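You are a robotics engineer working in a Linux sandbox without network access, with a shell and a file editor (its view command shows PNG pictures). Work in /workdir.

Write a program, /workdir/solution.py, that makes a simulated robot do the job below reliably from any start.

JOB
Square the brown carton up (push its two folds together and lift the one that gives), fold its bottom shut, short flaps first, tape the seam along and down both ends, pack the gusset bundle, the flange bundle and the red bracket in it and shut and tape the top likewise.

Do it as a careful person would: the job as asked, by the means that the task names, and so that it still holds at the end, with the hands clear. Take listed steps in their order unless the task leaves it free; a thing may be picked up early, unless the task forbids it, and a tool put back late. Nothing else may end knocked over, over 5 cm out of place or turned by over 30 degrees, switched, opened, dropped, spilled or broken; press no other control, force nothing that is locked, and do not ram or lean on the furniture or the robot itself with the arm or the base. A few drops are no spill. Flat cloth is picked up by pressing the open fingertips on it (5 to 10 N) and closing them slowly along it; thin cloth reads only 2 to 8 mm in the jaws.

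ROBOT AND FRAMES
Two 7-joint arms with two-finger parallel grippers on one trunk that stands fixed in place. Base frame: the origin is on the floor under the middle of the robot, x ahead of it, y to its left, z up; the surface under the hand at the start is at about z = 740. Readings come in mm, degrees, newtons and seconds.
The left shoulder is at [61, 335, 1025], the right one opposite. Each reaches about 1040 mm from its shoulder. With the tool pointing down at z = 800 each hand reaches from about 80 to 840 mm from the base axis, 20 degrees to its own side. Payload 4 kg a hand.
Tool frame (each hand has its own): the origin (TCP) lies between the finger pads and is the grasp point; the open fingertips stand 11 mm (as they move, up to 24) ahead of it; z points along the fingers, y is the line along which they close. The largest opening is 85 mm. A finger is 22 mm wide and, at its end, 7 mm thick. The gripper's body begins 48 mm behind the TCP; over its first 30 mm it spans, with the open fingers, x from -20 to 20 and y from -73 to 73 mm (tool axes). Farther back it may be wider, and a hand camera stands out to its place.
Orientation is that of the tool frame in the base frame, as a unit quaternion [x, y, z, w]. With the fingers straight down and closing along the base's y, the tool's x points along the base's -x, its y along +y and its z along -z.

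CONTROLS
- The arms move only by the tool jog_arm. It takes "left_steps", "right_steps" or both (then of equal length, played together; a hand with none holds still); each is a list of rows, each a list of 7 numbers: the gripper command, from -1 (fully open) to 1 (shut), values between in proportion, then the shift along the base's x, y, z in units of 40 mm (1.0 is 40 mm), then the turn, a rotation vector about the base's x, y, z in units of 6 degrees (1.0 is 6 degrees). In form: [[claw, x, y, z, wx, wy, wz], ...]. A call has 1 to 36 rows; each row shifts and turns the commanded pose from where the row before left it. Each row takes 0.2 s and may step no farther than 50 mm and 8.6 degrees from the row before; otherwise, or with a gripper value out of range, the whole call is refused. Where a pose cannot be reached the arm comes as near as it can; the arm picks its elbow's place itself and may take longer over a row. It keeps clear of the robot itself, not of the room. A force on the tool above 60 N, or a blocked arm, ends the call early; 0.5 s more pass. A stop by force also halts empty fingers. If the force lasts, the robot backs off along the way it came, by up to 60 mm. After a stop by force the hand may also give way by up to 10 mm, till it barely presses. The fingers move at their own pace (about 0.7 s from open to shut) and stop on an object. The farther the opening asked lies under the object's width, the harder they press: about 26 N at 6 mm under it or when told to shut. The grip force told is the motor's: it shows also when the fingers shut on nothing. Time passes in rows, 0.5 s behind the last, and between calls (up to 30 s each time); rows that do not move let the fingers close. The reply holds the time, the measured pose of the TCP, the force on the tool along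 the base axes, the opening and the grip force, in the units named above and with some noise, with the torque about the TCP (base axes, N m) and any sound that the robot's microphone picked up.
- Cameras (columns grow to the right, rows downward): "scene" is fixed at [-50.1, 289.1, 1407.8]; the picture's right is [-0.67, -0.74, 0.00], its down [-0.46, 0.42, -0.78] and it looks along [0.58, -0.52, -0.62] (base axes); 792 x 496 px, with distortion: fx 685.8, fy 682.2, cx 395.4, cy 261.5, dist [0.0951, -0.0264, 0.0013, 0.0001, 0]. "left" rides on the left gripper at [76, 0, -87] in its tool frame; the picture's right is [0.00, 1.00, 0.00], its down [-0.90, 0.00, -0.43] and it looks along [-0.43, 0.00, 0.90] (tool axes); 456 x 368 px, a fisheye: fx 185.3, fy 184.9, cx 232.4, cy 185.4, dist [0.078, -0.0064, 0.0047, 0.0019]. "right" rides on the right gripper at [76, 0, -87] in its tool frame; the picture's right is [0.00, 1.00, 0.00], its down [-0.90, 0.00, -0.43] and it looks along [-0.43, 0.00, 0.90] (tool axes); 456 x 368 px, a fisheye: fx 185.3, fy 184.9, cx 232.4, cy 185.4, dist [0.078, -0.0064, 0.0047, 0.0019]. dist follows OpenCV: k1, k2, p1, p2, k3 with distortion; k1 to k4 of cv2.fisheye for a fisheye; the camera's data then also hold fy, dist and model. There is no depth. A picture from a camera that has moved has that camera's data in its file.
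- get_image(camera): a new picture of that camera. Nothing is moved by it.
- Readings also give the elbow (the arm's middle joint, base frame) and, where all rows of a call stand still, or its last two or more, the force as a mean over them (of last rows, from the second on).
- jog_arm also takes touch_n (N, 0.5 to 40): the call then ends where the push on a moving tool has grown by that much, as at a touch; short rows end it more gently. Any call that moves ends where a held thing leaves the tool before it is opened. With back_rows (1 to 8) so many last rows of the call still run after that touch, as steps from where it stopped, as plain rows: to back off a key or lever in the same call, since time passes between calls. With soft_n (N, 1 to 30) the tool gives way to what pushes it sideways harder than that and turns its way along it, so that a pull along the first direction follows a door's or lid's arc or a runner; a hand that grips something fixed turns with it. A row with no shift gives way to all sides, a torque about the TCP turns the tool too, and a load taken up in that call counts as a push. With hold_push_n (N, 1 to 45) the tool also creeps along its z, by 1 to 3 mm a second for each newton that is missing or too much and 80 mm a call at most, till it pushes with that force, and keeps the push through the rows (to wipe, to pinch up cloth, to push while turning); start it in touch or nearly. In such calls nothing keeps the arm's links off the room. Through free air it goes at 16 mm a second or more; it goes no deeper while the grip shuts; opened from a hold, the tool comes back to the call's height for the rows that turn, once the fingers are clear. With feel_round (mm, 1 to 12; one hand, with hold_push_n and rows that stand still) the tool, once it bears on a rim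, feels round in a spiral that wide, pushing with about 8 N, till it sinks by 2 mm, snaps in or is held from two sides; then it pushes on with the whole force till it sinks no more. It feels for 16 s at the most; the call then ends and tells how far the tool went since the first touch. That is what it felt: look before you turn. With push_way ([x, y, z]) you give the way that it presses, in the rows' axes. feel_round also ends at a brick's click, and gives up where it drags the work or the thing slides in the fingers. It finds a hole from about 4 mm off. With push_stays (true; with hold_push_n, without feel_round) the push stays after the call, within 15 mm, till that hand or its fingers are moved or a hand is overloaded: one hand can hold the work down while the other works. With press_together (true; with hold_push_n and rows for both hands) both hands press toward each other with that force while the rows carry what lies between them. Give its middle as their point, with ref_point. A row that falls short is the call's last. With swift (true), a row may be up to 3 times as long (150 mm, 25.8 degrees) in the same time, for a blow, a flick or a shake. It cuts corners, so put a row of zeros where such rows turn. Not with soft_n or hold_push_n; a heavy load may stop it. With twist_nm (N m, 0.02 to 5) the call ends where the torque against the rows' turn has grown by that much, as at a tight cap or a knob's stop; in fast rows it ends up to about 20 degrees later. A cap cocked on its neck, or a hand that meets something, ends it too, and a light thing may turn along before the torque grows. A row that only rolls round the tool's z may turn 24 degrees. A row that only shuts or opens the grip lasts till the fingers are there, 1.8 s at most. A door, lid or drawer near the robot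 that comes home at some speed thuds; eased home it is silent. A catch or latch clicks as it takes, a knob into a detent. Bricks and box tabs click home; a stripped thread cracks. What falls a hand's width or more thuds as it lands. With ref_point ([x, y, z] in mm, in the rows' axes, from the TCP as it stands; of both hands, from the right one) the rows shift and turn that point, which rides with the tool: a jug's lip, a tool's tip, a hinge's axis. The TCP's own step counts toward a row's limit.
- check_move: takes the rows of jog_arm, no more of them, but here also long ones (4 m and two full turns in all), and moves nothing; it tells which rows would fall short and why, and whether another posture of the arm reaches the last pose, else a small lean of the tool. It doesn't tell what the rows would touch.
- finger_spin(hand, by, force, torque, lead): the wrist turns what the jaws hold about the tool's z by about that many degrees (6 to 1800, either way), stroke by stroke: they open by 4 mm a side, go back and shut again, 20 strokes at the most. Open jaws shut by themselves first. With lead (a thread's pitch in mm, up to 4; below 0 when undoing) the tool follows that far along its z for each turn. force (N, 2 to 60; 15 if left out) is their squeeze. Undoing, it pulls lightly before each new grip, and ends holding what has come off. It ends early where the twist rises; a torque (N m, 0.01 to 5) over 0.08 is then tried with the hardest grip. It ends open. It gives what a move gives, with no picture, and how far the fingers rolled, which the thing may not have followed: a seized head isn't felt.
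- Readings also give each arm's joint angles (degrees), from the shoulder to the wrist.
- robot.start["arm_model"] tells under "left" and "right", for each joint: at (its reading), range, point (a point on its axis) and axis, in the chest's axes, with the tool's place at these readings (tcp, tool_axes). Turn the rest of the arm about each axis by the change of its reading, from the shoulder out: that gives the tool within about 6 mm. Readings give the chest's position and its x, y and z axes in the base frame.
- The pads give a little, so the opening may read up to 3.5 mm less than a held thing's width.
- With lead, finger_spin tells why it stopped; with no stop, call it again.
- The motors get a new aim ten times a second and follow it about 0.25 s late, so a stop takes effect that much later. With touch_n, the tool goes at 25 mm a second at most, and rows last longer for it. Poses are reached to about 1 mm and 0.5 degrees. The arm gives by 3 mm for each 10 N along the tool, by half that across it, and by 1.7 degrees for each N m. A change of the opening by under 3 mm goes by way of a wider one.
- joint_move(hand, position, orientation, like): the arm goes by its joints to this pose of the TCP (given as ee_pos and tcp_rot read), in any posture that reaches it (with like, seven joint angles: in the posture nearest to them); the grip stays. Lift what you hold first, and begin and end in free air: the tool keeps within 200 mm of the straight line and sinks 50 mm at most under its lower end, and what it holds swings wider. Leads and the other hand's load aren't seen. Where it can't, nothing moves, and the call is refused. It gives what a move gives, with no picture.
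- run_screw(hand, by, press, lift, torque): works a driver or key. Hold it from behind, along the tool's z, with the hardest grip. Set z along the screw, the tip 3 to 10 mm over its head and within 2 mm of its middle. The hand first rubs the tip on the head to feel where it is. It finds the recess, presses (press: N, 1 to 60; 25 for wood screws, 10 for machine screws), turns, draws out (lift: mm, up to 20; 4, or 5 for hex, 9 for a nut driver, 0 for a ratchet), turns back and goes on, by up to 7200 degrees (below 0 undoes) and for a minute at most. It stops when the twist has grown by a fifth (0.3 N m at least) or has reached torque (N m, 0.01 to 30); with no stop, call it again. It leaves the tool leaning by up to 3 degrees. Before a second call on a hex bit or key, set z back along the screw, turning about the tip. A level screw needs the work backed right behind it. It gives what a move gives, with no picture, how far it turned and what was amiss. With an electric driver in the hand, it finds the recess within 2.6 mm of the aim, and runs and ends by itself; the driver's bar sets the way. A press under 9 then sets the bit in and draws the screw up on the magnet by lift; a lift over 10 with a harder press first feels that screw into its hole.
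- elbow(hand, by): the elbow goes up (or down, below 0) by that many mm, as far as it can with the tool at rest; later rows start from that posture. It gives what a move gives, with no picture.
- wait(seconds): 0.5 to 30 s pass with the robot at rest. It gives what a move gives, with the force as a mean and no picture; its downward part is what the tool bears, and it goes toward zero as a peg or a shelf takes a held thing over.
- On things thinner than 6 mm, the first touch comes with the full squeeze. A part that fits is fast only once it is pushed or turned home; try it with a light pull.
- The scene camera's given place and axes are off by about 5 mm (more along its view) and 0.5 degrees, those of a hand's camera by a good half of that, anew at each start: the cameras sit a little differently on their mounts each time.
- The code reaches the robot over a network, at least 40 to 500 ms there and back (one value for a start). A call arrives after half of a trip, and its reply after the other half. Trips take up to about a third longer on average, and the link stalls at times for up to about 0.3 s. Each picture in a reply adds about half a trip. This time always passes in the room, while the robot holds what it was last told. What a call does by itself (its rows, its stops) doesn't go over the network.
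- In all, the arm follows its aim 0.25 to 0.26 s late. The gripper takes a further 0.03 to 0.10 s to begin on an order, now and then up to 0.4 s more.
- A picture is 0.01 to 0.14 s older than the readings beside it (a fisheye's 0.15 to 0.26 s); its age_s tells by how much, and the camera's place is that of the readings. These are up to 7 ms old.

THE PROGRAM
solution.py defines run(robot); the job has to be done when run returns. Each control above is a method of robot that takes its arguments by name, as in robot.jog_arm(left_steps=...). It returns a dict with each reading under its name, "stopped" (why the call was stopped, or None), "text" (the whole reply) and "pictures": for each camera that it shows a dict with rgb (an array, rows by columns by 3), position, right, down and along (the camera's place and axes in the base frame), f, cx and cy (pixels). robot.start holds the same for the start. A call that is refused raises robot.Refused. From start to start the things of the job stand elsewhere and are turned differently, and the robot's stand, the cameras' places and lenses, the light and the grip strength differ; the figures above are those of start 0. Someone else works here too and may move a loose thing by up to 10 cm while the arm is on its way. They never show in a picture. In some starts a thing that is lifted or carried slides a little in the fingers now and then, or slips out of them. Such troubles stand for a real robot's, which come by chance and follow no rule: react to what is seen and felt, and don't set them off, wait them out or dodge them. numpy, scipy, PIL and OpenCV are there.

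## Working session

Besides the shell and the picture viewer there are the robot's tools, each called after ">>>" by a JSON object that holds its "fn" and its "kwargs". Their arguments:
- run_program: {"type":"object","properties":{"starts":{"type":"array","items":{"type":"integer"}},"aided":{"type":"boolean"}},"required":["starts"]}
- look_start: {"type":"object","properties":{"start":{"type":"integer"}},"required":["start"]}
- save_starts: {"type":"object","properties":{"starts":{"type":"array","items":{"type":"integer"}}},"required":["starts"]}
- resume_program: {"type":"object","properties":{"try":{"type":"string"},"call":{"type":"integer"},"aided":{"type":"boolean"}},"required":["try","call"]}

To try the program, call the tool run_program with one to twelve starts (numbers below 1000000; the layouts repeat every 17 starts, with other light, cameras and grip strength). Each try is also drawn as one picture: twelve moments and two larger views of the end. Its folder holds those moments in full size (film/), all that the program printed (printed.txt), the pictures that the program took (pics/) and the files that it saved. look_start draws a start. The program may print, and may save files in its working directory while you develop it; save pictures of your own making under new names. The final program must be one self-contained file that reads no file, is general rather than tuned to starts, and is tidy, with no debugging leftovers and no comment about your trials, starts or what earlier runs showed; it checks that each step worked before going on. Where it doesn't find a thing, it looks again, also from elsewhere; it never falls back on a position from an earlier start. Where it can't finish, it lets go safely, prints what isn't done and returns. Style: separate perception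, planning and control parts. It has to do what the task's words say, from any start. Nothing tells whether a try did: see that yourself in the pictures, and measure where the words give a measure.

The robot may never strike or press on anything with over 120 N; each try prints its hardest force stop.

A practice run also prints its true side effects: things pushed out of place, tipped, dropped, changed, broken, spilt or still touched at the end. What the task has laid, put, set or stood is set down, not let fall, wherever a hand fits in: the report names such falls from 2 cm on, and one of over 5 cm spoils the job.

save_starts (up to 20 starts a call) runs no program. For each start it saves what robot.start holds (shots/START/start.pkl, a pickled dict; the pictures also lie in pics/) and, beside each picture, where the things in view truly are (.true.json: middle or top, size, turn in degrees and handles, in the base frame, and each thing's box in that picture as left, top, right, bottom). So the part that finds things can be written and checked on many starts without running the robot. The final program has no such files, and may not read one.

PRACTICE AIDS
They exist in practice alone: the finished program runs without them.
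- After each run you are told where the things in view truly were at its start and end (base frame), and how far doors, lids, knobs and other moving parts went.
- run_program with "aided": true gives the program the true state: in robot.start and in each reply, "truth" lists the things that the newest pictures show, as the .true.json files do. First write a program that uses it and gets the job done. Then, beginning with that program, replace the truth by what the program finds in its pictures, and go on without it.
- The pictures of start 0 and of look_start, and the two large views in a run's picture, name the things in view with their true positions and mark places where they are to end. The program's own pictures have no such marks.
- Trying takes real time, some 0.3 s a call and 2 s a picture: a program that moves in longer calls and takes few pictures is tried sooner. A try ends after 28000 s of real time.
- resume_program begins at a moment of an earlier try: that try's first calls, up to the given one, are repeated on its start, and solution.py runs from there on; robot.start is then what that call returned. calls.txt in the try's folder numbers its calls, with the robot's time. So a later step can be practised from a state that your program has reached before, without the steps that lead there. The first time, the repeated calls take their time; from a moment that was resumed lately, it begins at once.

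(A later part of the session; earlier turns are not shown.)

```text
truly, at the end (base frame, mm): brown carton middle [475.0, -280.0, 790.0], turned -141.0 degrees; brown carton right top flap middle [370.0, -266.0, 834.0], turned to 90.0 degrees (shut 90.0, open 0.0); brown carton left top flap middle [484.0, -174.0, 834.0], turned to 90.0 degrees (shut 90.0, open 0.0); brown carton back top flap middle [403.0, -190.0, 838.0], turned to 90.3 degrees (shut 90.0, open 0.0); brown carton front top flap middle [451.0, -250.0, 838.0], turned to 90.2 degrees (shut 90.0, open 0.0); brown carton right wall middle [340.0, -290.0, 790.0], turned to 90.1 degrees (shut 90.0, open 0.0); brown carton left wall middle [514.0, -150.0, 790.0], turned to 90.1 degrees (shut 90.0, open 0.0); brown carton back wall middle [379.0, -160.0, 790.0], turned to 89.9 degrees (shut 90.0, open 0.0); carton leaflet middle [782.0, -171.0, 873.0], turned -95.0 degrees; green goods tray middle [461.0, 115.0, 745.0], turned -137.0 degrees
truly, parts that move: brown carton back top flap turns from 90 (shut) to 0 (open) degrees: 0 at the start, -0.3 to 90.3 on the way, 90.3 at the end; brown carton back wall turns from 90 (shut) to 0 (open) degrees: 178 at the start, 45 to 178 on the way, 89.9 at the end; brown carton front top flap turns from 90 (shut) to 0 (open) degrees: 0 at the start, -2.3 to 90.3 on the way, 90.2 at the end; brown carton left top flap turns from 90 (shut) to 0 (open) degrees: 0 at the start, 0 to 144.8 on the way, 90 at the end; brown carton left wall turns from 90 (shut) to 0 (open) degrees: 2 at the start, 2 to 135 on the way, 90.1 at the end; brown carton back bottom flap turns from 90 (shut) to 0 (open) degrees: 0 at the start, 0 to 90.7 on the way, 90 at the end; brown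 carton front bottom flap turns from 90 (shut) to 0 (open) degrees: 0 at the start, 0 to 90.8 on the way, 90 at the end; brown carton left bottom flap turns from 90 (shut) to 0 (open) degrees: 0 at the start, 0 to 158.2 on the way, 89.7 at the end
The carton is packed, shut and taped.

start 100: the program ran to its end; ended at 967 s after 371 calls; force stops 0; side effects: none; picture: runs/062_start100/film.png
truly, at the start (base frame, mm): brown carton middle [441.0, -180.0, 742.0], turned -90.0 degrees; gusset bundle middle [406.0, 61.0, 754.0], turned -56.0 degrees; brown carton inside top [398.0, -180.0, 818.0], turned -90.0 degrees; flange bundle middle [485.0, 114.0, 757.0], turned -56.0 degrees; red bracket middle [564.0, 168.0, 763.0], turned -56.0 degrees; green goods tray middle [485.0, 114.0, 745.0], turned -56.0 degrees; brown carton right top flap middle [523.0, -365.0, 744.0], turned to -0.0 degrees (shut 90.0, open 0.0); brown carton back top flap middle [527.0, -330.0, 751.0], turned to 0.0 degrees (shut 90.0, open 0.0); brown carton right wall middle [441.0, -365.0, 744.0], turned to 2.0 degrees (shut 90.0, open 0.0); brown carton back wall middle [441.0, -330.0, 751.0], turned to 178.0 degrees (shut 90.0, open 0.0); red tape gun middle [480.0, -594.0, 769.0], turned 0.0 degrees; brown carton right bottom flap middle [358.0, -365.0, 744.0], turned to -0.0 degrees (shut 90.0, open 0.0); brown carton back bottom flap middle [354.0, -330.0, 751.0], turned to 0.0 degrees (shut 90.0, open 0.0); carton leaflet middle [810.0, -255.0, 873.0], turned -90.0 degrees; brown carton front top flap middle [527.0, -180.0, 742.0], turned to 0.0 degrees (shut 90.0, open 0.0); brown carton left top flap middle [523.0, -145.0, 748.0], turned to 0.0 degrees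 (shut 90.0, open 0.0)
truly, at the end (base frame, mm): brown carton middle [475.0, -279.0, 790.0], turned -141.0 degrees; brown carton right top flap middle [369.0, -266.0, 834.0], turned to 90.0 degrees (shut 90.0, open 0.0); brown carton left top flap middle [483.0, -173.0, 834.0], turned to 90.0 degrees (shut 90.0, open 0.0); brown carton back top flap middle [401.0, -190.0, 838.0], turned to 90.3 degrees (shut 90.0, open 0.0); brown carton front top flap middle [450.0, -249.0, 838.0], turned to 90.3 degrees (shut 90.0, open 0.0); brown carton right wall middle [339.0, -290.0, 790.0], turned to 89.8 degrees (shut 90.0, open 0.0); brown carton left wall middle [512.0, -149.0, 790.0], turned to 89.8 degrees (shut 90.0, open 0.0); brown carton back wall middle [377.0, -160.0, 790.0], turned to 90.2 degrees (shut 90.0, open 0.0); green goods tray middle [485.0, 114.0, 745.0], turned -56.0 degrees; carton leaflet middle [810.0, -255.0, 873.0], turned -90.0 degrees; red tape gun middle [473.0, -593.0, 769.0], turned 0.0 degrees
truly, parts that move: brown carton right top flap turns from 90 (shut) to 0 (open) degrees: -0 at the start, -0 to 144.6 on the way, 90 at the end; brown carton back top flap turns from 90 (shut) to 0 (open) degrees: 0 at the start, -0.1 to 90.3 on the way, 90.3 at the end; brown carton right wall turns from 90 (shut) to 0 (open) degrees: 2 at the start, 2 to 135 on the way, 89.8 at the end; brown carton back wall turns from 90 (shut) to 0 (open) degrees: 178 at the start, 45 to 178 on the way, 90.2 at the end; brown carton right bottom flap turns from 90 (shut) to 0 (open) degrees: -0 at the start, -0 to 158.8 on the way, 89.7 at the end; brown carton back bottom flap turns from 90 (shut) to 0 (open) degrees: 0 at the start, 0 to 90.7 on the way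, 90 at the end; brown carton front top flap turns from 90 (shut) to 0 (open) degrees: 0 at the start, -3.4 to 90.3 on the way, 90.3 at the end; brown carton left top flap turns from 90 (shut) to 0 (open) degrees: 0 at the start, 0 to 140.9 on the way, 90 at the end
The carton is packed, shut and taped.

start 94: the program ran to its end; ended at 1022 s after 388 calls; force stops 0; side effects: none; picture: runs/062_start94/film.png
truly, at the start (base frame, mm): brown carton middle [435.0, -123.0, 742.0], turned -110.0 degrees; gusset bundle middle [365.0, 288.0, 754.0], turned -141.0 degrees; brown carton inside top [395.0, -109.0, 818.0], turned -110.0 degrees; flange bundle middle [424.0, 215.0, 757.0], turned -141.0 degrees; red bracket middle [484.0, 141.0, 763.0], turned -141.0 degrees; green goods tray middle [424.0, 215.0, 745.0], turned -141.0 degrees; brown carton left wall middle [446.0, -90.0, 748.0], turned to 2.0 degrees (shut 90.0, open 0.0); brown carton left top flap middle [524.0, -118.0, 748.0], turned to 0.0 degrees (shut 90.0, open 0.0); brown carton front top flap middle [516.0, -152.0, 742.0], turned to 0.0 degrees (shut 90.0, open 0.0); brown carton left bottom flap middle [369.0, -62.0, 748.0], turned to 0.0 degrees (shut 90.0, open 0.0); brown carton front bottom flap middle [353.0, -94.0, 742.0], turned to 0.0 degrees (shut 90.0, open 0.0); brown carton back wall middle [384.0, -264.0, 751.0], turned to 178.0 degrees (shut 90.0, open 0.0); brown carton back top flap middle [466.0, -293.0, 751.0], turned to 0.0 degrees (shut 90.0, open 0.0); brown carton back bottom flap middle [303.0, -235.0, 751.0], turned to 0.0 degrees (shut 90.0, open 0.0); brown carton right wall middle [372.0, -297.0, 744.0], turned to 2.0 degrees (shut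 90.0, open 0.0); brown carton right top flap middle [450.0, -325.0, 744.0], turned to -0.0 degrees (shut 90.0, open 0.0)
truly, at the end (base frame, mm): brown carton middle [472.0, -280.0, 790.0], turned -141.0 degrees; brown carton right top flap middle [366.0, -267.0, 834.0], turned to 90.0 degrees (shut 90.0, open 0.0); brown carton left top flap middle [481.0, -175.0, 834.0], turned to 90.0 degrees (shut 90.0, open 0.0); brown carton back top flap middle [399.0, -191.0, 838.0], turned to 90.3 degrees (shut 90.0, open 0.0); brown carton front top flap middle [448.0, -251.0, 838.0], turned to 90.3 degrees (shut 90.0, open 0.0); brown carton right wall middle [337.0, -291.0, 790.0], turned to 89.7 degrees (shut 90.0, open 0.0); brown carton left wall middle [511.0, -151.0, 790.0], turned to 89.7 degrees (shut 90.0, open 0.0); brown carton back wall middle [376.0, -161.0, 790.0], turned to 90.3 degrees (shut 90.0, open 0.0); carton leaflet middle [797.0, -21.0, 873.0], turned -84.0 degrees; red tape gun middle [512.0, -488.0, 769.0], turned -19.0 degrees
truly, parts that move: brown carton left wall turns from 90 (shut) to 0 (open) degrees: 2 at the start, 2 to 135 on the way, 89.7 at the end; brown carton left top flap turns from 90 (shut) to 0 (open) degrees: 0 at the start, 0 to 141.7 on the way, 90 at the end; brown carton front top flap turns from 90 (shut) to 0 (open) degrees: 0 at the start, -3.8 to 90.3 on the way, 90.3 at the end; brown carton left bottom flap turns from 90 (shut) to 0 (open) degrees: 0 at the start, 0 to 157.3 on the way, 89.7 at the end; brown carton front bottom flap turns from 90 (shut) to 0 (open) degrees: 0 at the start, 0 to 90.7 on the way, 90 at the end; brown carton back wall turns from 90 (shut) to 0 (open) degrees: 178 at the start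, 45 to 178 on the way, 90.3 at the end; brown carton back top flap turns from 90 (shut) to 0 (open) degrees: 0 at the start, -0.2 to 90.3 on the way, 90.3 at the end; brown carton back bottom flap turns from 90 (shut) to 0 (open) degrees: 0 at the start, 0 to 90.8 on the way, 90 at the end
The carton is packed, shut and taped.

start 95: the program ran to its end; ended at 1116 s after 389 calls; force stops 0; side effects: none; picture: runs/062_start95/film.png
truly, at the start (base frame, mm): brown carton middle [458.0, -94.0, 742.0], turned -76.0 degrees; gusset bundle middle [661.0, 127.0, 754.0], turned 86.0 degrees; brown carton inside top [417.0, -104.0, 818.0], turned -76.0 degrees; flange bundle middle [567.0, 133.0, 757.0], turned 86.0 degrees; red bracket middle [472.0, 140.0, 763.0], turned 86.0 degrees; green goods tray middle [567.0, 133.0, 745.0], turned 86.0 degrees; brown carton back wall middle [494.0, -240.0, 751.0], turned to 178.0 degrees (shut 90.0, open 0.0); brown carton left top flap middle [530.0, -40.0, 748.0], turned to 0.0 degrees (shut 90.0, open 0.0); brown carton back bottom flap middle [410.0, -260.0, 751.0], turned to 0.0 degrees (shut 90.0, open 0.0); brown carton back top flap middle [578.0, -219.0, 751.0], turned to 0.0 degrees (shut 90.0, open 0.0); brown carton left wall middle [450.0, -60.0, 748.0], turned to 2.0 degrees (shut 90.0, open 0.0); brown carton front top flap middle [542.0, -73.0, 742.0], turned to 0.0 degrees (shut 90.0, open 0.0); carton leaflet middle [754.0, -243.0, 873.0], turned -85.0 degrees; brown carton front bottom flap middle [374.0, -115.0, 742.0], turned to 0.0 degrees (shut 90.0, open 0.0); brown carton left bottom flap middle [369.0, -80.0, 748.0], turned to 0.0 degrees (shut 90.0, open 0.0); red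 tape gun middle [450.0, -487.0, 769.0], turned 13.0 degrees
truly, at the end (base frame, mm): brown carton middle [475.0, -284.0, 790.0], turned -141.0 degrees; brown carton left top flap middle [484.0, -178.0, 834.0], turned to 90.0 degrees (shut 90.0, open 0.0); brown carton right top flap middle [369.0, -270.0, 834.0], turned to 90.0 degrees (shut 90.0, open 0.0); brown carton back top flap middle [402.0, -194.0, 838.0], turned to 90.3 degrees (shut 90.0, open 0.0); brown carton front top flap middle [451.0, -254.0, 838.0], turned to 90.3 degrees (shut 90.0, open 0.0); brown carton left wall middle [514.0, -154.0, 790.0], turned to 89.5 degrees (shut 90.0, open 0.0); brown carton right wall middle [339.0, -294.0, 790.0], turned to 89.5 degrees (shut 90.0, open 0.0); brown carton back wall middle [378.0, -165.0, 790.0], turned to 90.5 degrees (shut 90.0, open 0.0); carton leaflet middle [754.0, -243.0, 873.0], turned -85.0 degrees; red tape gun middle [437.0, -488.0, 769.0], turned 12.0 degrees; green goods tray middle [567.0, 133.0, 745.0], turned 86.0 degrees
truly, parts that move: brown carton back wall turns from 90 (shut) to 0 (open) degrees: 178 at the start, 45 to 178 on the way, 90.5 at the end; brown carton left top flap turns from 90 (shut) to 0 (open) degrees: 0 at the start, 0 to 141.8 on the way, 90 at the end; brown carton back bottom flap turns from 90 (shut) to 0 (open) degrees: 0 at the start, 0 to 90.7 on the way, 90 at the end; brown carton back top flap turns from 90 (shut) to 0 (open) degrees: 0 at the start, -0.3 to 90.3 on the way, 90.3 at the end; brown carton left wall turns from 90 (shut) to 0 (open) degrees: 2 at the start, 2 to 135 on the way, 89.5 at the end; brown carton front top flap turns from 90 (shut) to 0 (open) degrees: 0 at the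 start, -4.9 to 90.3 on the way, 90.3 at the end; brown carton front bottom flap turns from 90 (shut) to 0 (open) degrees: 0 at the start, 0 to 90.7 on the way, 90 at the end; brown carton left bottom flap turns from 90 (shut) to 0 (open) degrees: 0 at the start, 0 to 158.8 on the way, 89.7 at the end
The carton is packed, shut and taped.
```

```bash
cd /workdir; wc -l src/*; grep -E "===|@@|PRINT|fallen" runs/062_start{87,89,90}/log.txt | head -120
```

```text
  122 src/a_base.py
   69 src/b_dims.py
  451 src/c_see.py
  133 src/d_arm.py
  299 src/e_paths.py
  217 src/f_control.py
  580 src/g_steps.py
  114 src/z_dev.py
 1985 total
runs/062_start87/log.txt:=== step 0 square the carton up from call 0
runs/062_start87/log.txt:=== step 1 stand it bottom up from call 19
runs/062_start87/log.txt:=== step 2 fold the short bottom flaps from call 35
runs/062_start87/log.txt:=== step 3 fold the long bottom flaps from call 48
runs/062_start87/log.txt:=== step 4 drops from call 59
runs/062_start87/log.txt:=== drop back 0.3 from call 59
runs/062_start87/log.txt:   @@ landed back 0.3 {'centre': [562.0, -556.0, 769.0], 'yaw': -28.0, 'tilt': 0, 'handles': [[471.0, -528.0, 769.0]]}
runs/062_start87/log.txt:=== drop to 0.42 from call 132
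runs/062_start87/log.txt:   @@ landed to 0.42 {'centre': [598.0, -575.0, 769.0], 'yaw': -28.0, 'tilt': 0, 'handles': [[507.0, -546.0, 769.0]]}
runs/062_start87/log.txt:=== drop back 0.55 from call 188
runs/062_start87/log.txt:   @@ landed back 0.55 {'centre': [389.0, -475.0, 769.0], 'yaw': -22.0, 'tilt': 0, 'handles': [[295.0, -456.0, 769.0]]}
runs/062_start87/log.txt:PRINT Trying to put back: the right hand cannot get to where it is needed.
runs/062_start87/log.txt:PRINT Not yet done: put back.
runs/062_start87/log.txt:PRINT Trying to put back: the right hand cannot get to where it is needed.
runs/062_start87/log.txt:PRINT Not yet done: put back.
runs/062_start87/log.txt:   @@ stuck {'centre': [389.0, -475.0, 769.0], 'yaw': -22.0, 'tilt': 0, 'handles': [[295.0, -456.0, 769.0]]}
runs/062_start87/log.txt:PRINT The carton is packed, shut and taped.
runs/062_start89/log.txt:=== step 0 square the carton up from call 0
runs/062_start89/log.txt:=== step 1 stand it bottom up from call 19
runs/062_start89/log.txt:=== step 2 fold the short bottom flaps from call 36
runs/062_start89/log.txt:=== step 3 fold the long bottom flaps from call 49
runs/062_start89/log.txt:=== step 4 drops from call 60
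runs/062_start89/log.txt:=== drop back 0.35 from call 60
runs/062_start89/log.txt:   @@ landed back 0.35 {'centre': [392.0, -500.0, 769.0], 'yaw': -4.0, 'tilt': 0, 'handles': [[297.0, -512.0, 769.0]]}
runs/062_start89/log.txt:=== drop to 0.55 from call 121
runs/062_start89/log.txt:   @@ landed to 0.55 {'centre': [518.0, -539.0, 769.0], 'yaw': -9.0, 'tilt': 0, 'handles': [[423.0, -542.0, 769.0]]}
runs/062_start89/log.txt:=== drop back 0.62 from call 179
runs/062_start89/log.txt:   @@ landed back 0.62 {'centre': [343.0, -481.0, 769.0], 'yaw': 1.0, 'tilt': 0, 'handles': [[249.0, -499.0, 769.0]]}
runs/062_start89/log.txt:PRINT Trying to put back: the right hand cannot get to where it is needed.
runs/062_start89/log.txt:PRINT Not yet done: put back.
runs/062_start89/log.txt:PRINT Trying to put back: the right hand cannot get to where it is needed.
runs/062_start89/log.txt:PRINT Not yet done: put back.
runs/062_start89/log.txt:   @@ stuck {'centre': [343.0, -481.0, 769.0], 'yaw': 1.0, 'tilt': 0, 'handles': [[249.0, -499.0, 769.0]]}
runs/062_start89/log.txt:PRINT The carton is packed, shut and taped.
runs/062_start90/log.txt:=== step 0 square the carton up from call 0
runs/062_start90/log.txt:=== step 1 stand it bottom up from call 19
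runs/062_start90/log.txt:=== step 2 fold the short bottom flaps from call 35
runs/062_start90/log.txt:=== step 3 fold the long bottom flaps from call 48
runs/062_start90/log.txt:=== step 4 drops from call 59
runs/062_start90/log.txt:=== drop to 0.38 from call 59
runs/062_start90/log.txt:   @@ landed to 0.38 {'centre': [398.0, -508.0, 769.0], 'yaw': -24.0, 'tilt': 0, 'handles': [[305.0, -486.0, 769.0]]}
runs/062_start90/log.txt:PRINT Trying to put back: something is in the way of the fingers.
runs/062_start90/log.txt:PRINT Not yet done: put back.
runs/062_start90/log.txt:PRINT Trying to put back: something is in the way of the fingers.
runs/062_start90/log.txt:PRINT Not yet done: put back.
runs/062_start90/log.txt:   @@ stuck {'centre': [398.0, -508.0, 769.0], 'yaw': -24.0, 'tilt': 0, 'handles': [[305.0, -486.0, 769.0]]}
runs/062_start90/log.txt:PRINT The carton is packed, shut and taped.
```

```bash
cd /workdir; cat src/g_steps.py
```

```text
# =============================================================================================
# The job
# =============================================================================================
OTHER = {"left": "right", "right": "left"}
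ATTEMPTS = 7

SEARCH_PATTERN = np.array([[0, 0, 0], [-30, 130, 0], [-30, -130, 0], [110, 0, 0], [-110, 0, 0],
                           [110, -260, 0], [110, 260, 0]])

# act() tries the step; done() looks whether it has worked; needed: later steps depend on it.
Step = namedtuple("Step", "name act done needed", defaults=[True])


class Worker:
    """What the parts of the job share: the arms, and the carton as it was last seen."""

    def __init__(self, robot):
        self.arms = Arms(robot)
        self.carton, self.shape = at_height(FOLDING_SPOT, LYING), None

    def search(self, hand, around, find, name):
        """Look down at a point, then at points beside it, till find(view, aside) gives something."""
        for aside in SEARCH_PATTERN:
            self.arms.prepare({OTHER[hand]: [parked(OTHER[hand])],
                               hand: [looking(self.arms.model[hand], around + aside)]})
            found = find(self.arms.view(hand), aside)
            if found:
                return found
        raise Trouble(f"the {name} is not to be seen")

    def look_for_carton(self, *shapes, hand="right"):
        """Find the carton in one of these shapes, the likeliest first."""
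        def find(view, aside):
            guess = Place(self.carton.origin + aside / 2, self.carton.yaw)
            return find_carton([view], guess, shapes, 90 if aside.any() else 30)

        self.carton, self.shape = self.search(hand, self.carton.origin, find, "carton")
        return self.shape

    def carton_stayed(self, *hands):
        """Look at the carton from where the hands are: is it about where it was thought to be?"""
        before = self.carton
        found = find_carton([self.arms.view(hand) for hand in hands], before, [self.shape])
        if not found:
            self.look_for_carton(self.shape, hand="left" if self.arms.holds("right") else "right")
            return False
        self.carton, self.shape = found[0], self.shape._replace(shear=found[1].shear)
        return self.carton.agrees(before, 15, 6)

    def reach_carton(self, plan, spot=None):
        """Bring the hands to the first of the steps plan(), once the carton is seen to stay."""
        for _ in range(3):
            if spot:
                self.slide_to(spot)
            self.arms.prepare(in_turn(plan()))
            if self.carton_stayed(*plan()[0]):
                self.arms.go(plan()[0])
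                return plan()[1:]
        raise Trouble("the carton does not stay where it was seen")

    def clamp(self, beside, tight):
        """Come down beside the carton's ends and press on them."""
        self.arms.descend(beside)
        self.arms.play(tight, speed=30)
        if min(END[hand] * self.arms.force(hand) @ self.carton.along for hand in HANDS) < 3:
            self.let_go()
            raise Trouble("the carton is not between the hands")

    def let_go(self):
        """Part the hands from the carton's ends and lift them past it."""
        left, right = (self.arms.pose(hand).p for hand in HANDS)
        self.carton = at_height(Place((left + right) / 2, heading_of(right - left)), self.shape.stance)
        aims = dict(self.arms.aim)
        apart, above = ({hand: shifted(aims[hand], END[hand] * out * self.carton.along + up * Z)
                         for hand in HANDS} for out, up in ((25, 0), (45, 130)))
        if self.arms.move(apart, speed=40):
            self.arms.go(apart)
        self.arms.go(above)

    def slide_to(self, spot):
        """Slide the standing carton to a spot, unless it is there."""
        goal = at_height(spot, self.shape.stance)
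        if self.carton.agrees(goal, 20, 6):
            return

        def plan():
            way = [on_the_way(self.carton, goal, k) for k in np.linspace(0, 1, 7)]
            poses = [(way[0], 138, 115), (way[0], 130, 20), *[(place, 107, 20) for place in way]]
            return [both_hands(clamp_from_above, *pose) for pose in poses]

        beside, tight, *way = self.reach_carton(plan)
        self.clamp(beside, tight)
        self.arms.move(in_turn(way), speed=60, turn=20)
        self.let_go()


class Forming(Worker):
    """Squaring the carton, standing it up and turning it over, and folding its flaps."""

    def square(self):
        arms = self.arms
        if not self.shape:
            self.look_for_carton(FLAT)
        shear = self.shape.shear

        def plan():
            return [lifted(on_folds(self.carton, shear, -16, -16), 100),
                    on_folds(self.carton, shear, -9, -9), *squaring(self.carton, shear)[0]]

        beside, *raising = self.reach_carton(plan)
        stop = arms.move(beside, touch_n=9)
        if stop:
            if shear < 10:
                self.make_room("left" if "left hand" in stop else "right")
            raise Trouble("there was no room for the fingers beside a fold")
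        arms.play(on_folds(self.carton, shear, *((18, 13) if shear < 10 else (5, 2))), speed=25)
        arms.play(in_turn(raising[:3]), speed=40, rest=2)
        arms.play(in_turn(raising[3:]), speed=60)
        self.carton = squaring(self.carton, shear)[1]
        arms.move({"right": shifted(raising[-1]["right"], 48 * Z + 15 * self.carton.along)}, speed=30)
        arms.move({"right": shifted(arms.aim["right"], 60 * Z),
                   "left": shifted(arms.aim["left"], 100 * Z - 30 * self.carton.along)})

    def make_room(self, hand):
        """Press on the flat carton and draw it away from what lies beside this hand's fold."""
        before, self.carton = self.carton, self.carton.moved(-16 * END[hand])
        self.arms.play(in_turn([lifted(self.arms.aim, 40), on_flat_carton(before, 15)]), rest=0)
        self.arms.play(in_turn([on_flat_carton(before, 0), on_flat_carton(self.carton, 0),
                                on_flat_carton(self.carton, 20)]), speed=20)

    def is_square(self):
        return self.look_for_carton(*ON_ITS_SIDE).shear > SQUARE_ENOUGH

    def carry(self, stages, spot=None):
        """Clamp the carton between the hands, take it through stages() and set it down."""
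        def clamps(stage, half):
            return both_hands(clamp_from_side, stage[0], half, *stage[1:])

        def plan():
            first, *others = stages()
            return [lifted(clamps((*first[:2], first[2] + 15), 145), 110), clamps(first, 135),
                    *[clamps(stage, 105) for stage in (first, *others)]]

        beside, tight, *way, down = self.reach_carton(plan, spot)
        self.clamp(beside, tight)
        if not self.arms.move(in_turn(way), turn=28):
            self.arms.move(down, speed=15, touch_n=4)
        self.let_go()

    def stand_up(self):
        if self.shape.shear < SQUARE_ENOUGH:
            self.square()
        else:
            self.carry(lambda: standing_up(self.carton, self.shape.shear))

    def is_inverted(self):
        return self.look_for_carton(Shape(INVERTED), *ON_ITS_SIDE).stance == INVERTED

    def turn_over(self):
        if self.shape.stance == LYING:
            self.stand_up()
        else:
            self.carry(lambda: turning_over(self.carton), FOLDING_SPOT)

    def is_upright(self):
        return self.look_for_carton(Shape(UPRIGHT), shut(INVERTED), shut(LYING)).stance == UPRIGHT

    def fold(self, on_flap, start, angle, rest):
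        """Fold two facing flaps past `rest`, hold them there to set the creases, and let go."""
        def steps(first, last):
            angles = np.linspace(first, last, int(abs(last - first) / 12) + 2)
            return [both_hands(on_flap, self.carton, a) for a in angles]

        def plan():
            beside = both_hands(on_flap, self.carton, start, 20)
            return [lifted(beside, 95), beside, *steps(start, angle)]

        beside, *folding = self.reach_carton(plan, FOLDING_SPOT)
        self.arms.descend(beside)
        self.arms.play(in_turn(folding), speed=60)
        self.arms.wait(20)
        self.arms.move(in_turn(steps(angle, rest - 10)), speed=60)
        self.arms.move(lifted(self.arms.aim, 90), speed=150)

    def fold_short(self):
        """The top flaps are not pushed as deep as the bottom ones, for the goods lie under them."""
        deepest = 160 if self.shape.stance == INVERTED else 144
        self.fold(on_short_flap, np.clip(self.shape.short, 0, 70), deepest, SHORT_REST)

    def short_are_folded(self):
        shapes = [Shape(self.shape.stance, 90, short) for short in (SHORT_REST, 60, 30, 0)]
        return self.look_for_carton(*shapes).short > SHORT_REST - 12

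    def fold_long(self):
        self.fold(on_long_flap, np.clip(self.shape.long, 0, 30), 96, LONG_REST)

    def long_are_folded(self):
        shapes = [Shape(self.shape.stance, 90, SHORT_REST, long) for long in (LONG_REST, 25, 0)]
        return self.look_for_carton(*shapes).long > LONG_REST - 11


class Taping(Worker):
    """Taking the tape gun, running it over the seam and putting it back."""

    def __init__(self, robot):
        super().__init__(robot)
        self.gun_near = GUN_SIDE    # where to look for the gun
        self.gun_home = None        # where it was taken from, till it is seen to lie there again
        self.hold = None
        self.light_gap = 20.0
        self.taped = set()          # the stances in which a strip has been laid in one piece

    def tape(self):
        self.return_gun()
        self.slide_to(TAPING_SPOT)
        place = self.take_gun()
        try:
            self.bring_gun_to_seam(place)
            self.lay_tape()
            self.bring_gun_from_seam()
        except Trouble:
            self.withdraw()
            raise
        self.put_gun_down()

    def is_taped(self):
        """Look at the seam from above and from both ends; a glare hides tape only in one view."""
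        ajar = [Shape(self.shape.stance, 90, SHORT_REST, long) for long in (LONG_REST, 75)]
        shape = self.look_for_carton(shut(self.shape.stance), *ajar)
        if not (shape.shut and shape.stance in self.taped):
            return False
        from_above = tape_contrasts([self.arms.view("right")], self.carton)
        self.reach_carton(lambda: [both_hands(clamp_from_above, self.carton, 130, 150, FULL_GAP)])
        from_ends = tape_contrasts([self.arms.view(hand) for hand in HANDS], self.carton)
        return np.maximum(from_above, from_ends).min() >= TAPE_CONTRAST

    def return_gun(self):
        """Bring the gun back to where it lay, if it has fallen somewhere else."""
        if self.gun_home:
            self.note_gun(self.get_gun_face_up())
        if not self.gun_home:
            return
        place = self.take_gun()
        if place.agrees(self.gun_home, 220, 70):
            way = skimming(place, gun_hanging(self.gun_home, self.hold), self.hold)
            self.arms.play({"right": way}, speed=150, turn=30)
        self.put_gun_down()

    def gun_is_back(self):
        if self.gun_home:
            place, lie = self.look_for_gun()
            self.note_gun(lie is FACE_UP and place)
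        return not self.gun_home

    def look_for_gun(self):
        def find(view, _):
            place = find_gun(view)
            return (place, FACE_UP) if place else find_fallen_gun(view)

        place, lie = self.search("right", self.gun_near, find, "tape gun")
        self.gun_near = place.origin
        return place, lie

    def get_gun_face_up(self):
        for _ in range(4):
            place, lie = self.look_for_gun()
            if lie is FACE_UP:
                return place
            self.gun_home = self.gun_home or place
            if lie is FACE_DOWN:
                self.turn_gun_over(place)
            else:
                self.tip_gun_over(place, lie)
        raise Trouble("the tape gun does not come to lie face up")

    def tip_gun_over(self, place, lie):
        over, beside, pushed = way = way_to_tip_gun(place, lie)
        self.arms.prepare({"right": way})
        self.arms.descend({"right": beside})
        self.arms.move({"right": pushed}, touch_n=9)

    def turn_gun_over(self, place):
        """Turn the gun that lies face down over, end over end, and leave it where it belongs."""
        arms = self.arms
        (on_end, *lifting), flight, laying = way_to_turn_gun(arms.model["right"], place, self.gun_home)
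        arms.prepare({"right": [shifted(on_end, 90 * Z)._replace(gap=55), on_end, *lifting,
                                *flight, *laying]})
        arms.descend({"right": on_end})
        self.grip_lightly()
        arms.move({"right": lifting}, speed=80)
        arms.grip("right", 0)
        arms.move({"right": flight}, speed=150, turn=30)
        if arms.holds("right"):
            arms.move({"right": shifted(laying[0], -50 * Z)}, speed=25, touch_n=2)
            arms.grip("right", self.light_gap)
            height = arms.aim["right"].p[2]
            arms.move({"right": [shifted(pose, min(0.0, height - pose.p[2]) * Z) for pose in laying]},
                      speed=60)
        arms.grip("right", 45)
        self.gun_near = arms.emptied_over["right"]

    def note_gun(self, place):
        if place:
            self.gun_near = place.origin
            if place.agrees(self.gun_home, 25, 15):
                self.gun_home = None

    def take_gun(self):
        """Lift the gun just off the bench. Returns where it lay."""
        arms, grip = self.arms, gun_hold(GRIP_SLANT, -48, 4)
        for _ in range(3):
            place = self.get_gun_face_up()
            on_handle = hand_on_gun(gun_on_tip(place, 0), grip, 45)
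            arms.prepare({"right": [shifted(on_handle, -110 * on_handle.R[:, 2]), on_handle,
                                    shifted(on_handle, 100 * Z)]})
            seen = find_gun(arms.view("right"))
            if seen and seen.agrees(place, 15, 6):
                break
        else:
            raise Trouble("the tape gun does not stay where it was seen")
        on_handle = hand_on_gun(gun_on_tip(seen, 0), grip, 45)
        arms.go({"right": shifted(on_handle, -60 * on_handle.R[:, 2])})
        arms.descend({"right": on_handle})
        self.grip_lightly()
        self.gun_home, self.hold = self.gun_home or seen, grip
        # In a light grip the gun droops as it is lifted, till its handle rests against the hand.
        arms.play({"right": [hand_on_gun(gun_on_tip(seen, pitch), grip)._replace(R=on_handle.R)
                             for pitch in (10, 20, 29)]}, speed=60)
        arms.grip("right", 0)
        self.see_hold()
        return seen

    def grip_lightly(self):
        gap = self.light_gap
        for _ in range(3):
            self.arms.grip("right", gap)
            if self.arms.squeeze("right") > 7:
                self.light_gap = gap
                return
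            gap -= 0.3 * (9 - self.arms.squeeze("right"))
        self.arms.grip("right", 45)
        raise Trouble("the tape gun's handle is not between the fingers")

    def see_hold(self):
        hold = self.arms.holds("right") and find_hold(self.arms.view("right"))
        if not hold:
            raise Trouble("the tape gun is not seen in the hand")
        self.hold = hold

    def put_gun_down(self):
        """Lay the gun where it was taken from, if the hand still has it."""
        arms = self.arms
        if not self.hold:
            return

        def on_tip(share):
            hanging = hand_on_gun(gun_hanging(self.gun_home, self.hold), self.hold)
            pitch = share * max(0.0, slant_of(self.hold) - GRIP_SLANT)
            return hand_on_gun(gun_on_tip(self.gun_home, pitch), self.hold)._replace(R=hanging.R)

        if arms.holds("right") and np.linalg.norm(arms.aim["right"].p - on_tip(1).p) > 45:
            arms.rise("right")
            arms.go({"right": arms.model["right"].raised(on_tip(1))}, turn=30)
            arms.go({"right": shifted(on_tip(1), 35 * Z)})
        if arms.holds("right"):
            self.hold = find_hold(arms.view("right")) or self.hold
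            arms.go({"right": shifted(on_tip(1), 15 * Z)})
        if arms.holds("right"):
            arms.move({"right": shifted(on_tip(1), -2 * Z)}, speed=30)
            arms.grip("right", self.light_gap)
            arms.move({"right": [on_tip(share) for share in (0.7, 0.4, 0.2, 0.05)]}, speed=50)
        arms.grip("right", 45)
        self.hold, self.gun_near = None, arms.emptied_over["right"]
        if arms.aim["right"].p[2] < BENCH + 100:
            arms.move({"right": shifted(arms.aim["right"], -110 * arms.aim["right"].R[:, 2])})
            self.note_gun(find_gun(arms.view("right")))

    def withdraw(self):
        """Take the gun off the carton, and then the left hand that may be pinning it."""
        arms, hold = self.arms, self.hold
        arms.take_aim_from_readings("right")
        aim = arms.aim["right"]
        along, _, up = self.carton.local(aim.p + aim.R @ hold.R.T @ (ROLLER - hold.p))
        away = shifted(aim, np.clip(along / 6, -20, 20) * self.carton.along + 10 * Z)
        arms.move({"right": [away, shifted(away, Z * max(0.0, 110 - up))]}, speed=60)
        arms.rise("left")

    def hold_shut(self, along):
        """Press both long flaps down with the left hand; that also pins the carton."""
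        up = -6
        for _ in range(6):
            self.arms.play({"left": holding_down(self.carton, along, up)}, speed=50)
            push = self.arms.force("left")[2]
            if push > 14:
                return
            up -= np.clip(17 - push, 2, 8)
        raise Trouble("the left hand does not find the carton's top")

    def leave_top(self, along):
        for up, across in ((30, 0), (60, -130)):
            self.arms.go({"left": holding_down(self.carton, along, up, across)}, speed=100)

    def bring_gun_to_seam(self, place):
        arms = self.arms
        self.reach_carton(lambda: [{"left": looking(arms.model["left"], self.carton.origin)}])
        if not self.carton.agrees(at_height(TAPING_SPOT, self.shape.stance), 30, 8):
            raise Trouble("the carton has been moved from where it is to be taped")
        arms.prepare({"left": [holding_down(self.carton, 75, 70, -150),
                               holding_down(self.carton, 75, -20)]})
        way = [hand_for_roll(self.carton, roll, self.hold) for roll in TO_SEAM]
        if arms.holds("right"):
            arms.move({"right": [*way_to_carton(place, self.carton, self.hold), way[0]]},
                      speed=150, turn=30, rest=0)
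        if not arms.holds("right"):
            raise Trouble("the tape gun has slipped out of the hand")
        arms.go({"right": way[0]}, turn=30)
        arms.swing_elbow("right", TAPING_SWIVEL)
        arms.play({"right": way[1:]}, speed=150, turn=30)
        self.see_hold()
        if slant_of(self.hold) < 35:
            raise Trouble("the tape gun has turned in the fingers")
        arms.go({"right": hand_for_roll(self.carton, TO_SEAM[-1], self.hold)})

    def lay_tape(self):
        arms = self.arms
        arms.go({"left": holding_down(self.carton, 75, 70)})
        self.hold_shut(75)
        arms.wait(1.5)
        roller = Roller(arms, self.carton, self.hold, TO_SEAM[-1])
        roller.press(*FIRST_TAIL)
        arms.heard = ""
        roller.press(*OVER_FIRST_EDGE)
        self.leave_top(75)
        roller.press(*ALONG_SEAM)
        roller.glide(*TO_EDGE)
        arms.go({"left": holding_down(self.carton, 0, 30)})
        self.hold_shut(0)
        roller.glide(*ROUND_EDGE)
        roller.press(*DOWN_SECOND_END)
        if "snap" not in arms.heard:
            self.taped.add(self.shape.stance)
        roller.press(*SECOND_TAIL)
        arms.heard = ""
        for roll in CUTTING:
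            roller.press(roll)
            if "snap" in arms.heard:
                break
        roller.glide(FROM_SEAM[0], rest=0)

    def bring_gun_from_seam(self):
        arms = self.arms
        arms.take_aim_from_readings("right")
        arms.play({"right": [hand_for_roll(self.carton, FROM_SEAM[1], self.hold),
                             *way_to_carton(self.gun_home, self.carton, self.hold)[::-1]]},
                  speed=150, turn=30)
        self.leave_top(0)


class Packing(Worker):
    """Taking the goods and setting them in the carton."""

    def __init__(self, robot):
        super().__init__(robot)
        self.filled = {good.colour: 0.0 for good in GOODS}      # areas seen in the carton
        self.dropped = {}                                       # where a good left the hand

    def pack(self, good):
        self.slide_to(FOLDING_SPOT)
        place, side = self.take_good(good)

        def in_carton(up):
            return in_slot(good, self.carton, side, up)

        try:
            for _ in range(3):
                self.arms.go({"left": in_carton(200)})
                if self.carton_stayed("left"):
                    break
        except Trouble:
            self.set_down(good, partial(on_good, good, place))
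            raise
        self.set_down(good, in_carton)

    def is_packed(self, good):
        self.look_for_carton(Shape(UPRIGHT), hand="left")
        area = area_packed(good.colour, self.arms.view("left"), self.carton)
        if area < self.filled[good.colour] + 600:
            return False
        self.filled[good.colour] = area
        return True

    def take_good(self, good):
        arms, model = self.arms, self.arms.model["left"]

        def find(view, _=None):
            return find_good(good, view, self.carton, self.dropped.get(good))

        for _ in range(3):
            place = self.search("left", self.dropped.get(good, GOODS_SIDE), find, good.name)
            place, side, path = way_to_pack(model, good, place, self.carton)
            arms.prepare({"left": path})
            seen = find(arms.view("left"))
            if seen and good.symmetric:
                seen = Place(seen.origin, nearest_turn(seen.yaw, place.yaw, 180))
            if seen and seen.agrees(place, 15, 8):
                break
        else:
            raise Trouble(f"the {good.name} does not stay where it was seen")
        arms.go({"left": on_good(good, seen, 45, 72)})
        arms.descend({"left": on_good(good, seen)})
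        arms.grip("left", 0, rest=5)
        if not arms.holds("left"):
            raise Trouble(f"the {good.name} is not between the fingers")
        arms.move({"left": [on_good(good, seen, 50), model.raised(on_good(good, seen), CARRY_HEIGHT)]})
        return seen, side

    def set_down(self, good, pose_at):
        """Lower the good through pose_at(height) till it touches, and leave it there."""
        arms = self.arms
        if arms.holds("left"):
            arms.go({"left": pose_at(200)})
        if arms.holds("left"):
            arms.move({"left": [pose_at(95), pose_at(30)]}, speed=80)
        if arms.holds("left"):
            arms.move({"left": pose_at(-8)}, speed=25, touch_n=5)
            arms.move({"left": shifted(arms.aim["left"], Z)._replace(gap=arms.gap("left") + 11)}, rest=4)
        else:
            print(f"The {good.name} has slipped out of the hand.")
            self.dropped[good] = arms.emptied_over["left"]
        arms.move({"left": shifted(arms.aim["left"], -60 * arms.aim["left"].R[:, 2])}, speed=60)
        arms.go({"left": pose_at(200)}, rest=3)


class Job(Forming, Taping, Packing):
    def steps(self):
        return [Step("square the carton up", self.square, self.is_square),
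                Step("stand it bottom up", self.stand_up, self.is_inverted),
                *self.closing("bottom"),
                Step("turn it over", self.turn_over, self.is_upright),
                *[Step(f"pack the {good.name}", partial(self.pack, good), partial(self.is_packed, good))
                  for good in GOODS],
                *self.closing("top")]

    def closing(self, end):
        return [Step(f"fold the short {end} flaps", self.fold_short, self.short_are_folded),
                Step(f"fold the long {end} flaps", self.fold_long, self.long_are_folded),
                Step(f"tape the {end}", self.tape, self.is_taped),
                Step(f"put the tape gun back after the {end}", self.return_gun, self.gun_is_back,
                     needed=False)]

    def attempt(self, step, part):
        """Run a part of a step, once the gun is out of the hand. Trouble ends with the hands up."""
        try:
            self.put_gun_down()
            return part()
        except (Trouble, self.arms.robot.Refused) as trouble:
            print(f"Trying to {step.name}: {trouble}.")
            self.arms.rise(*HANDS)
            return False

    def perform(self, step):
        for _ in range(ATTEMPTS):
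            self.attempt(step, step.act)
            if self.attempt(step, step.done):
                return True
            print(f"Not yet done: {step.name}.")
        return False


def run(robot):
    job = Job(robot)
    undone = []
    for step in job.steps():
        if any(earlier.needed for earlier in undone) or not job.perform(step):
            undone.append(step)
    job.arms.rise(*HANDS)
    if undone:
        print("Not done: " + ", ".join(step.name for step in undone) + ".")
    else:
        print("The carton is packed, shut and taped.")
```

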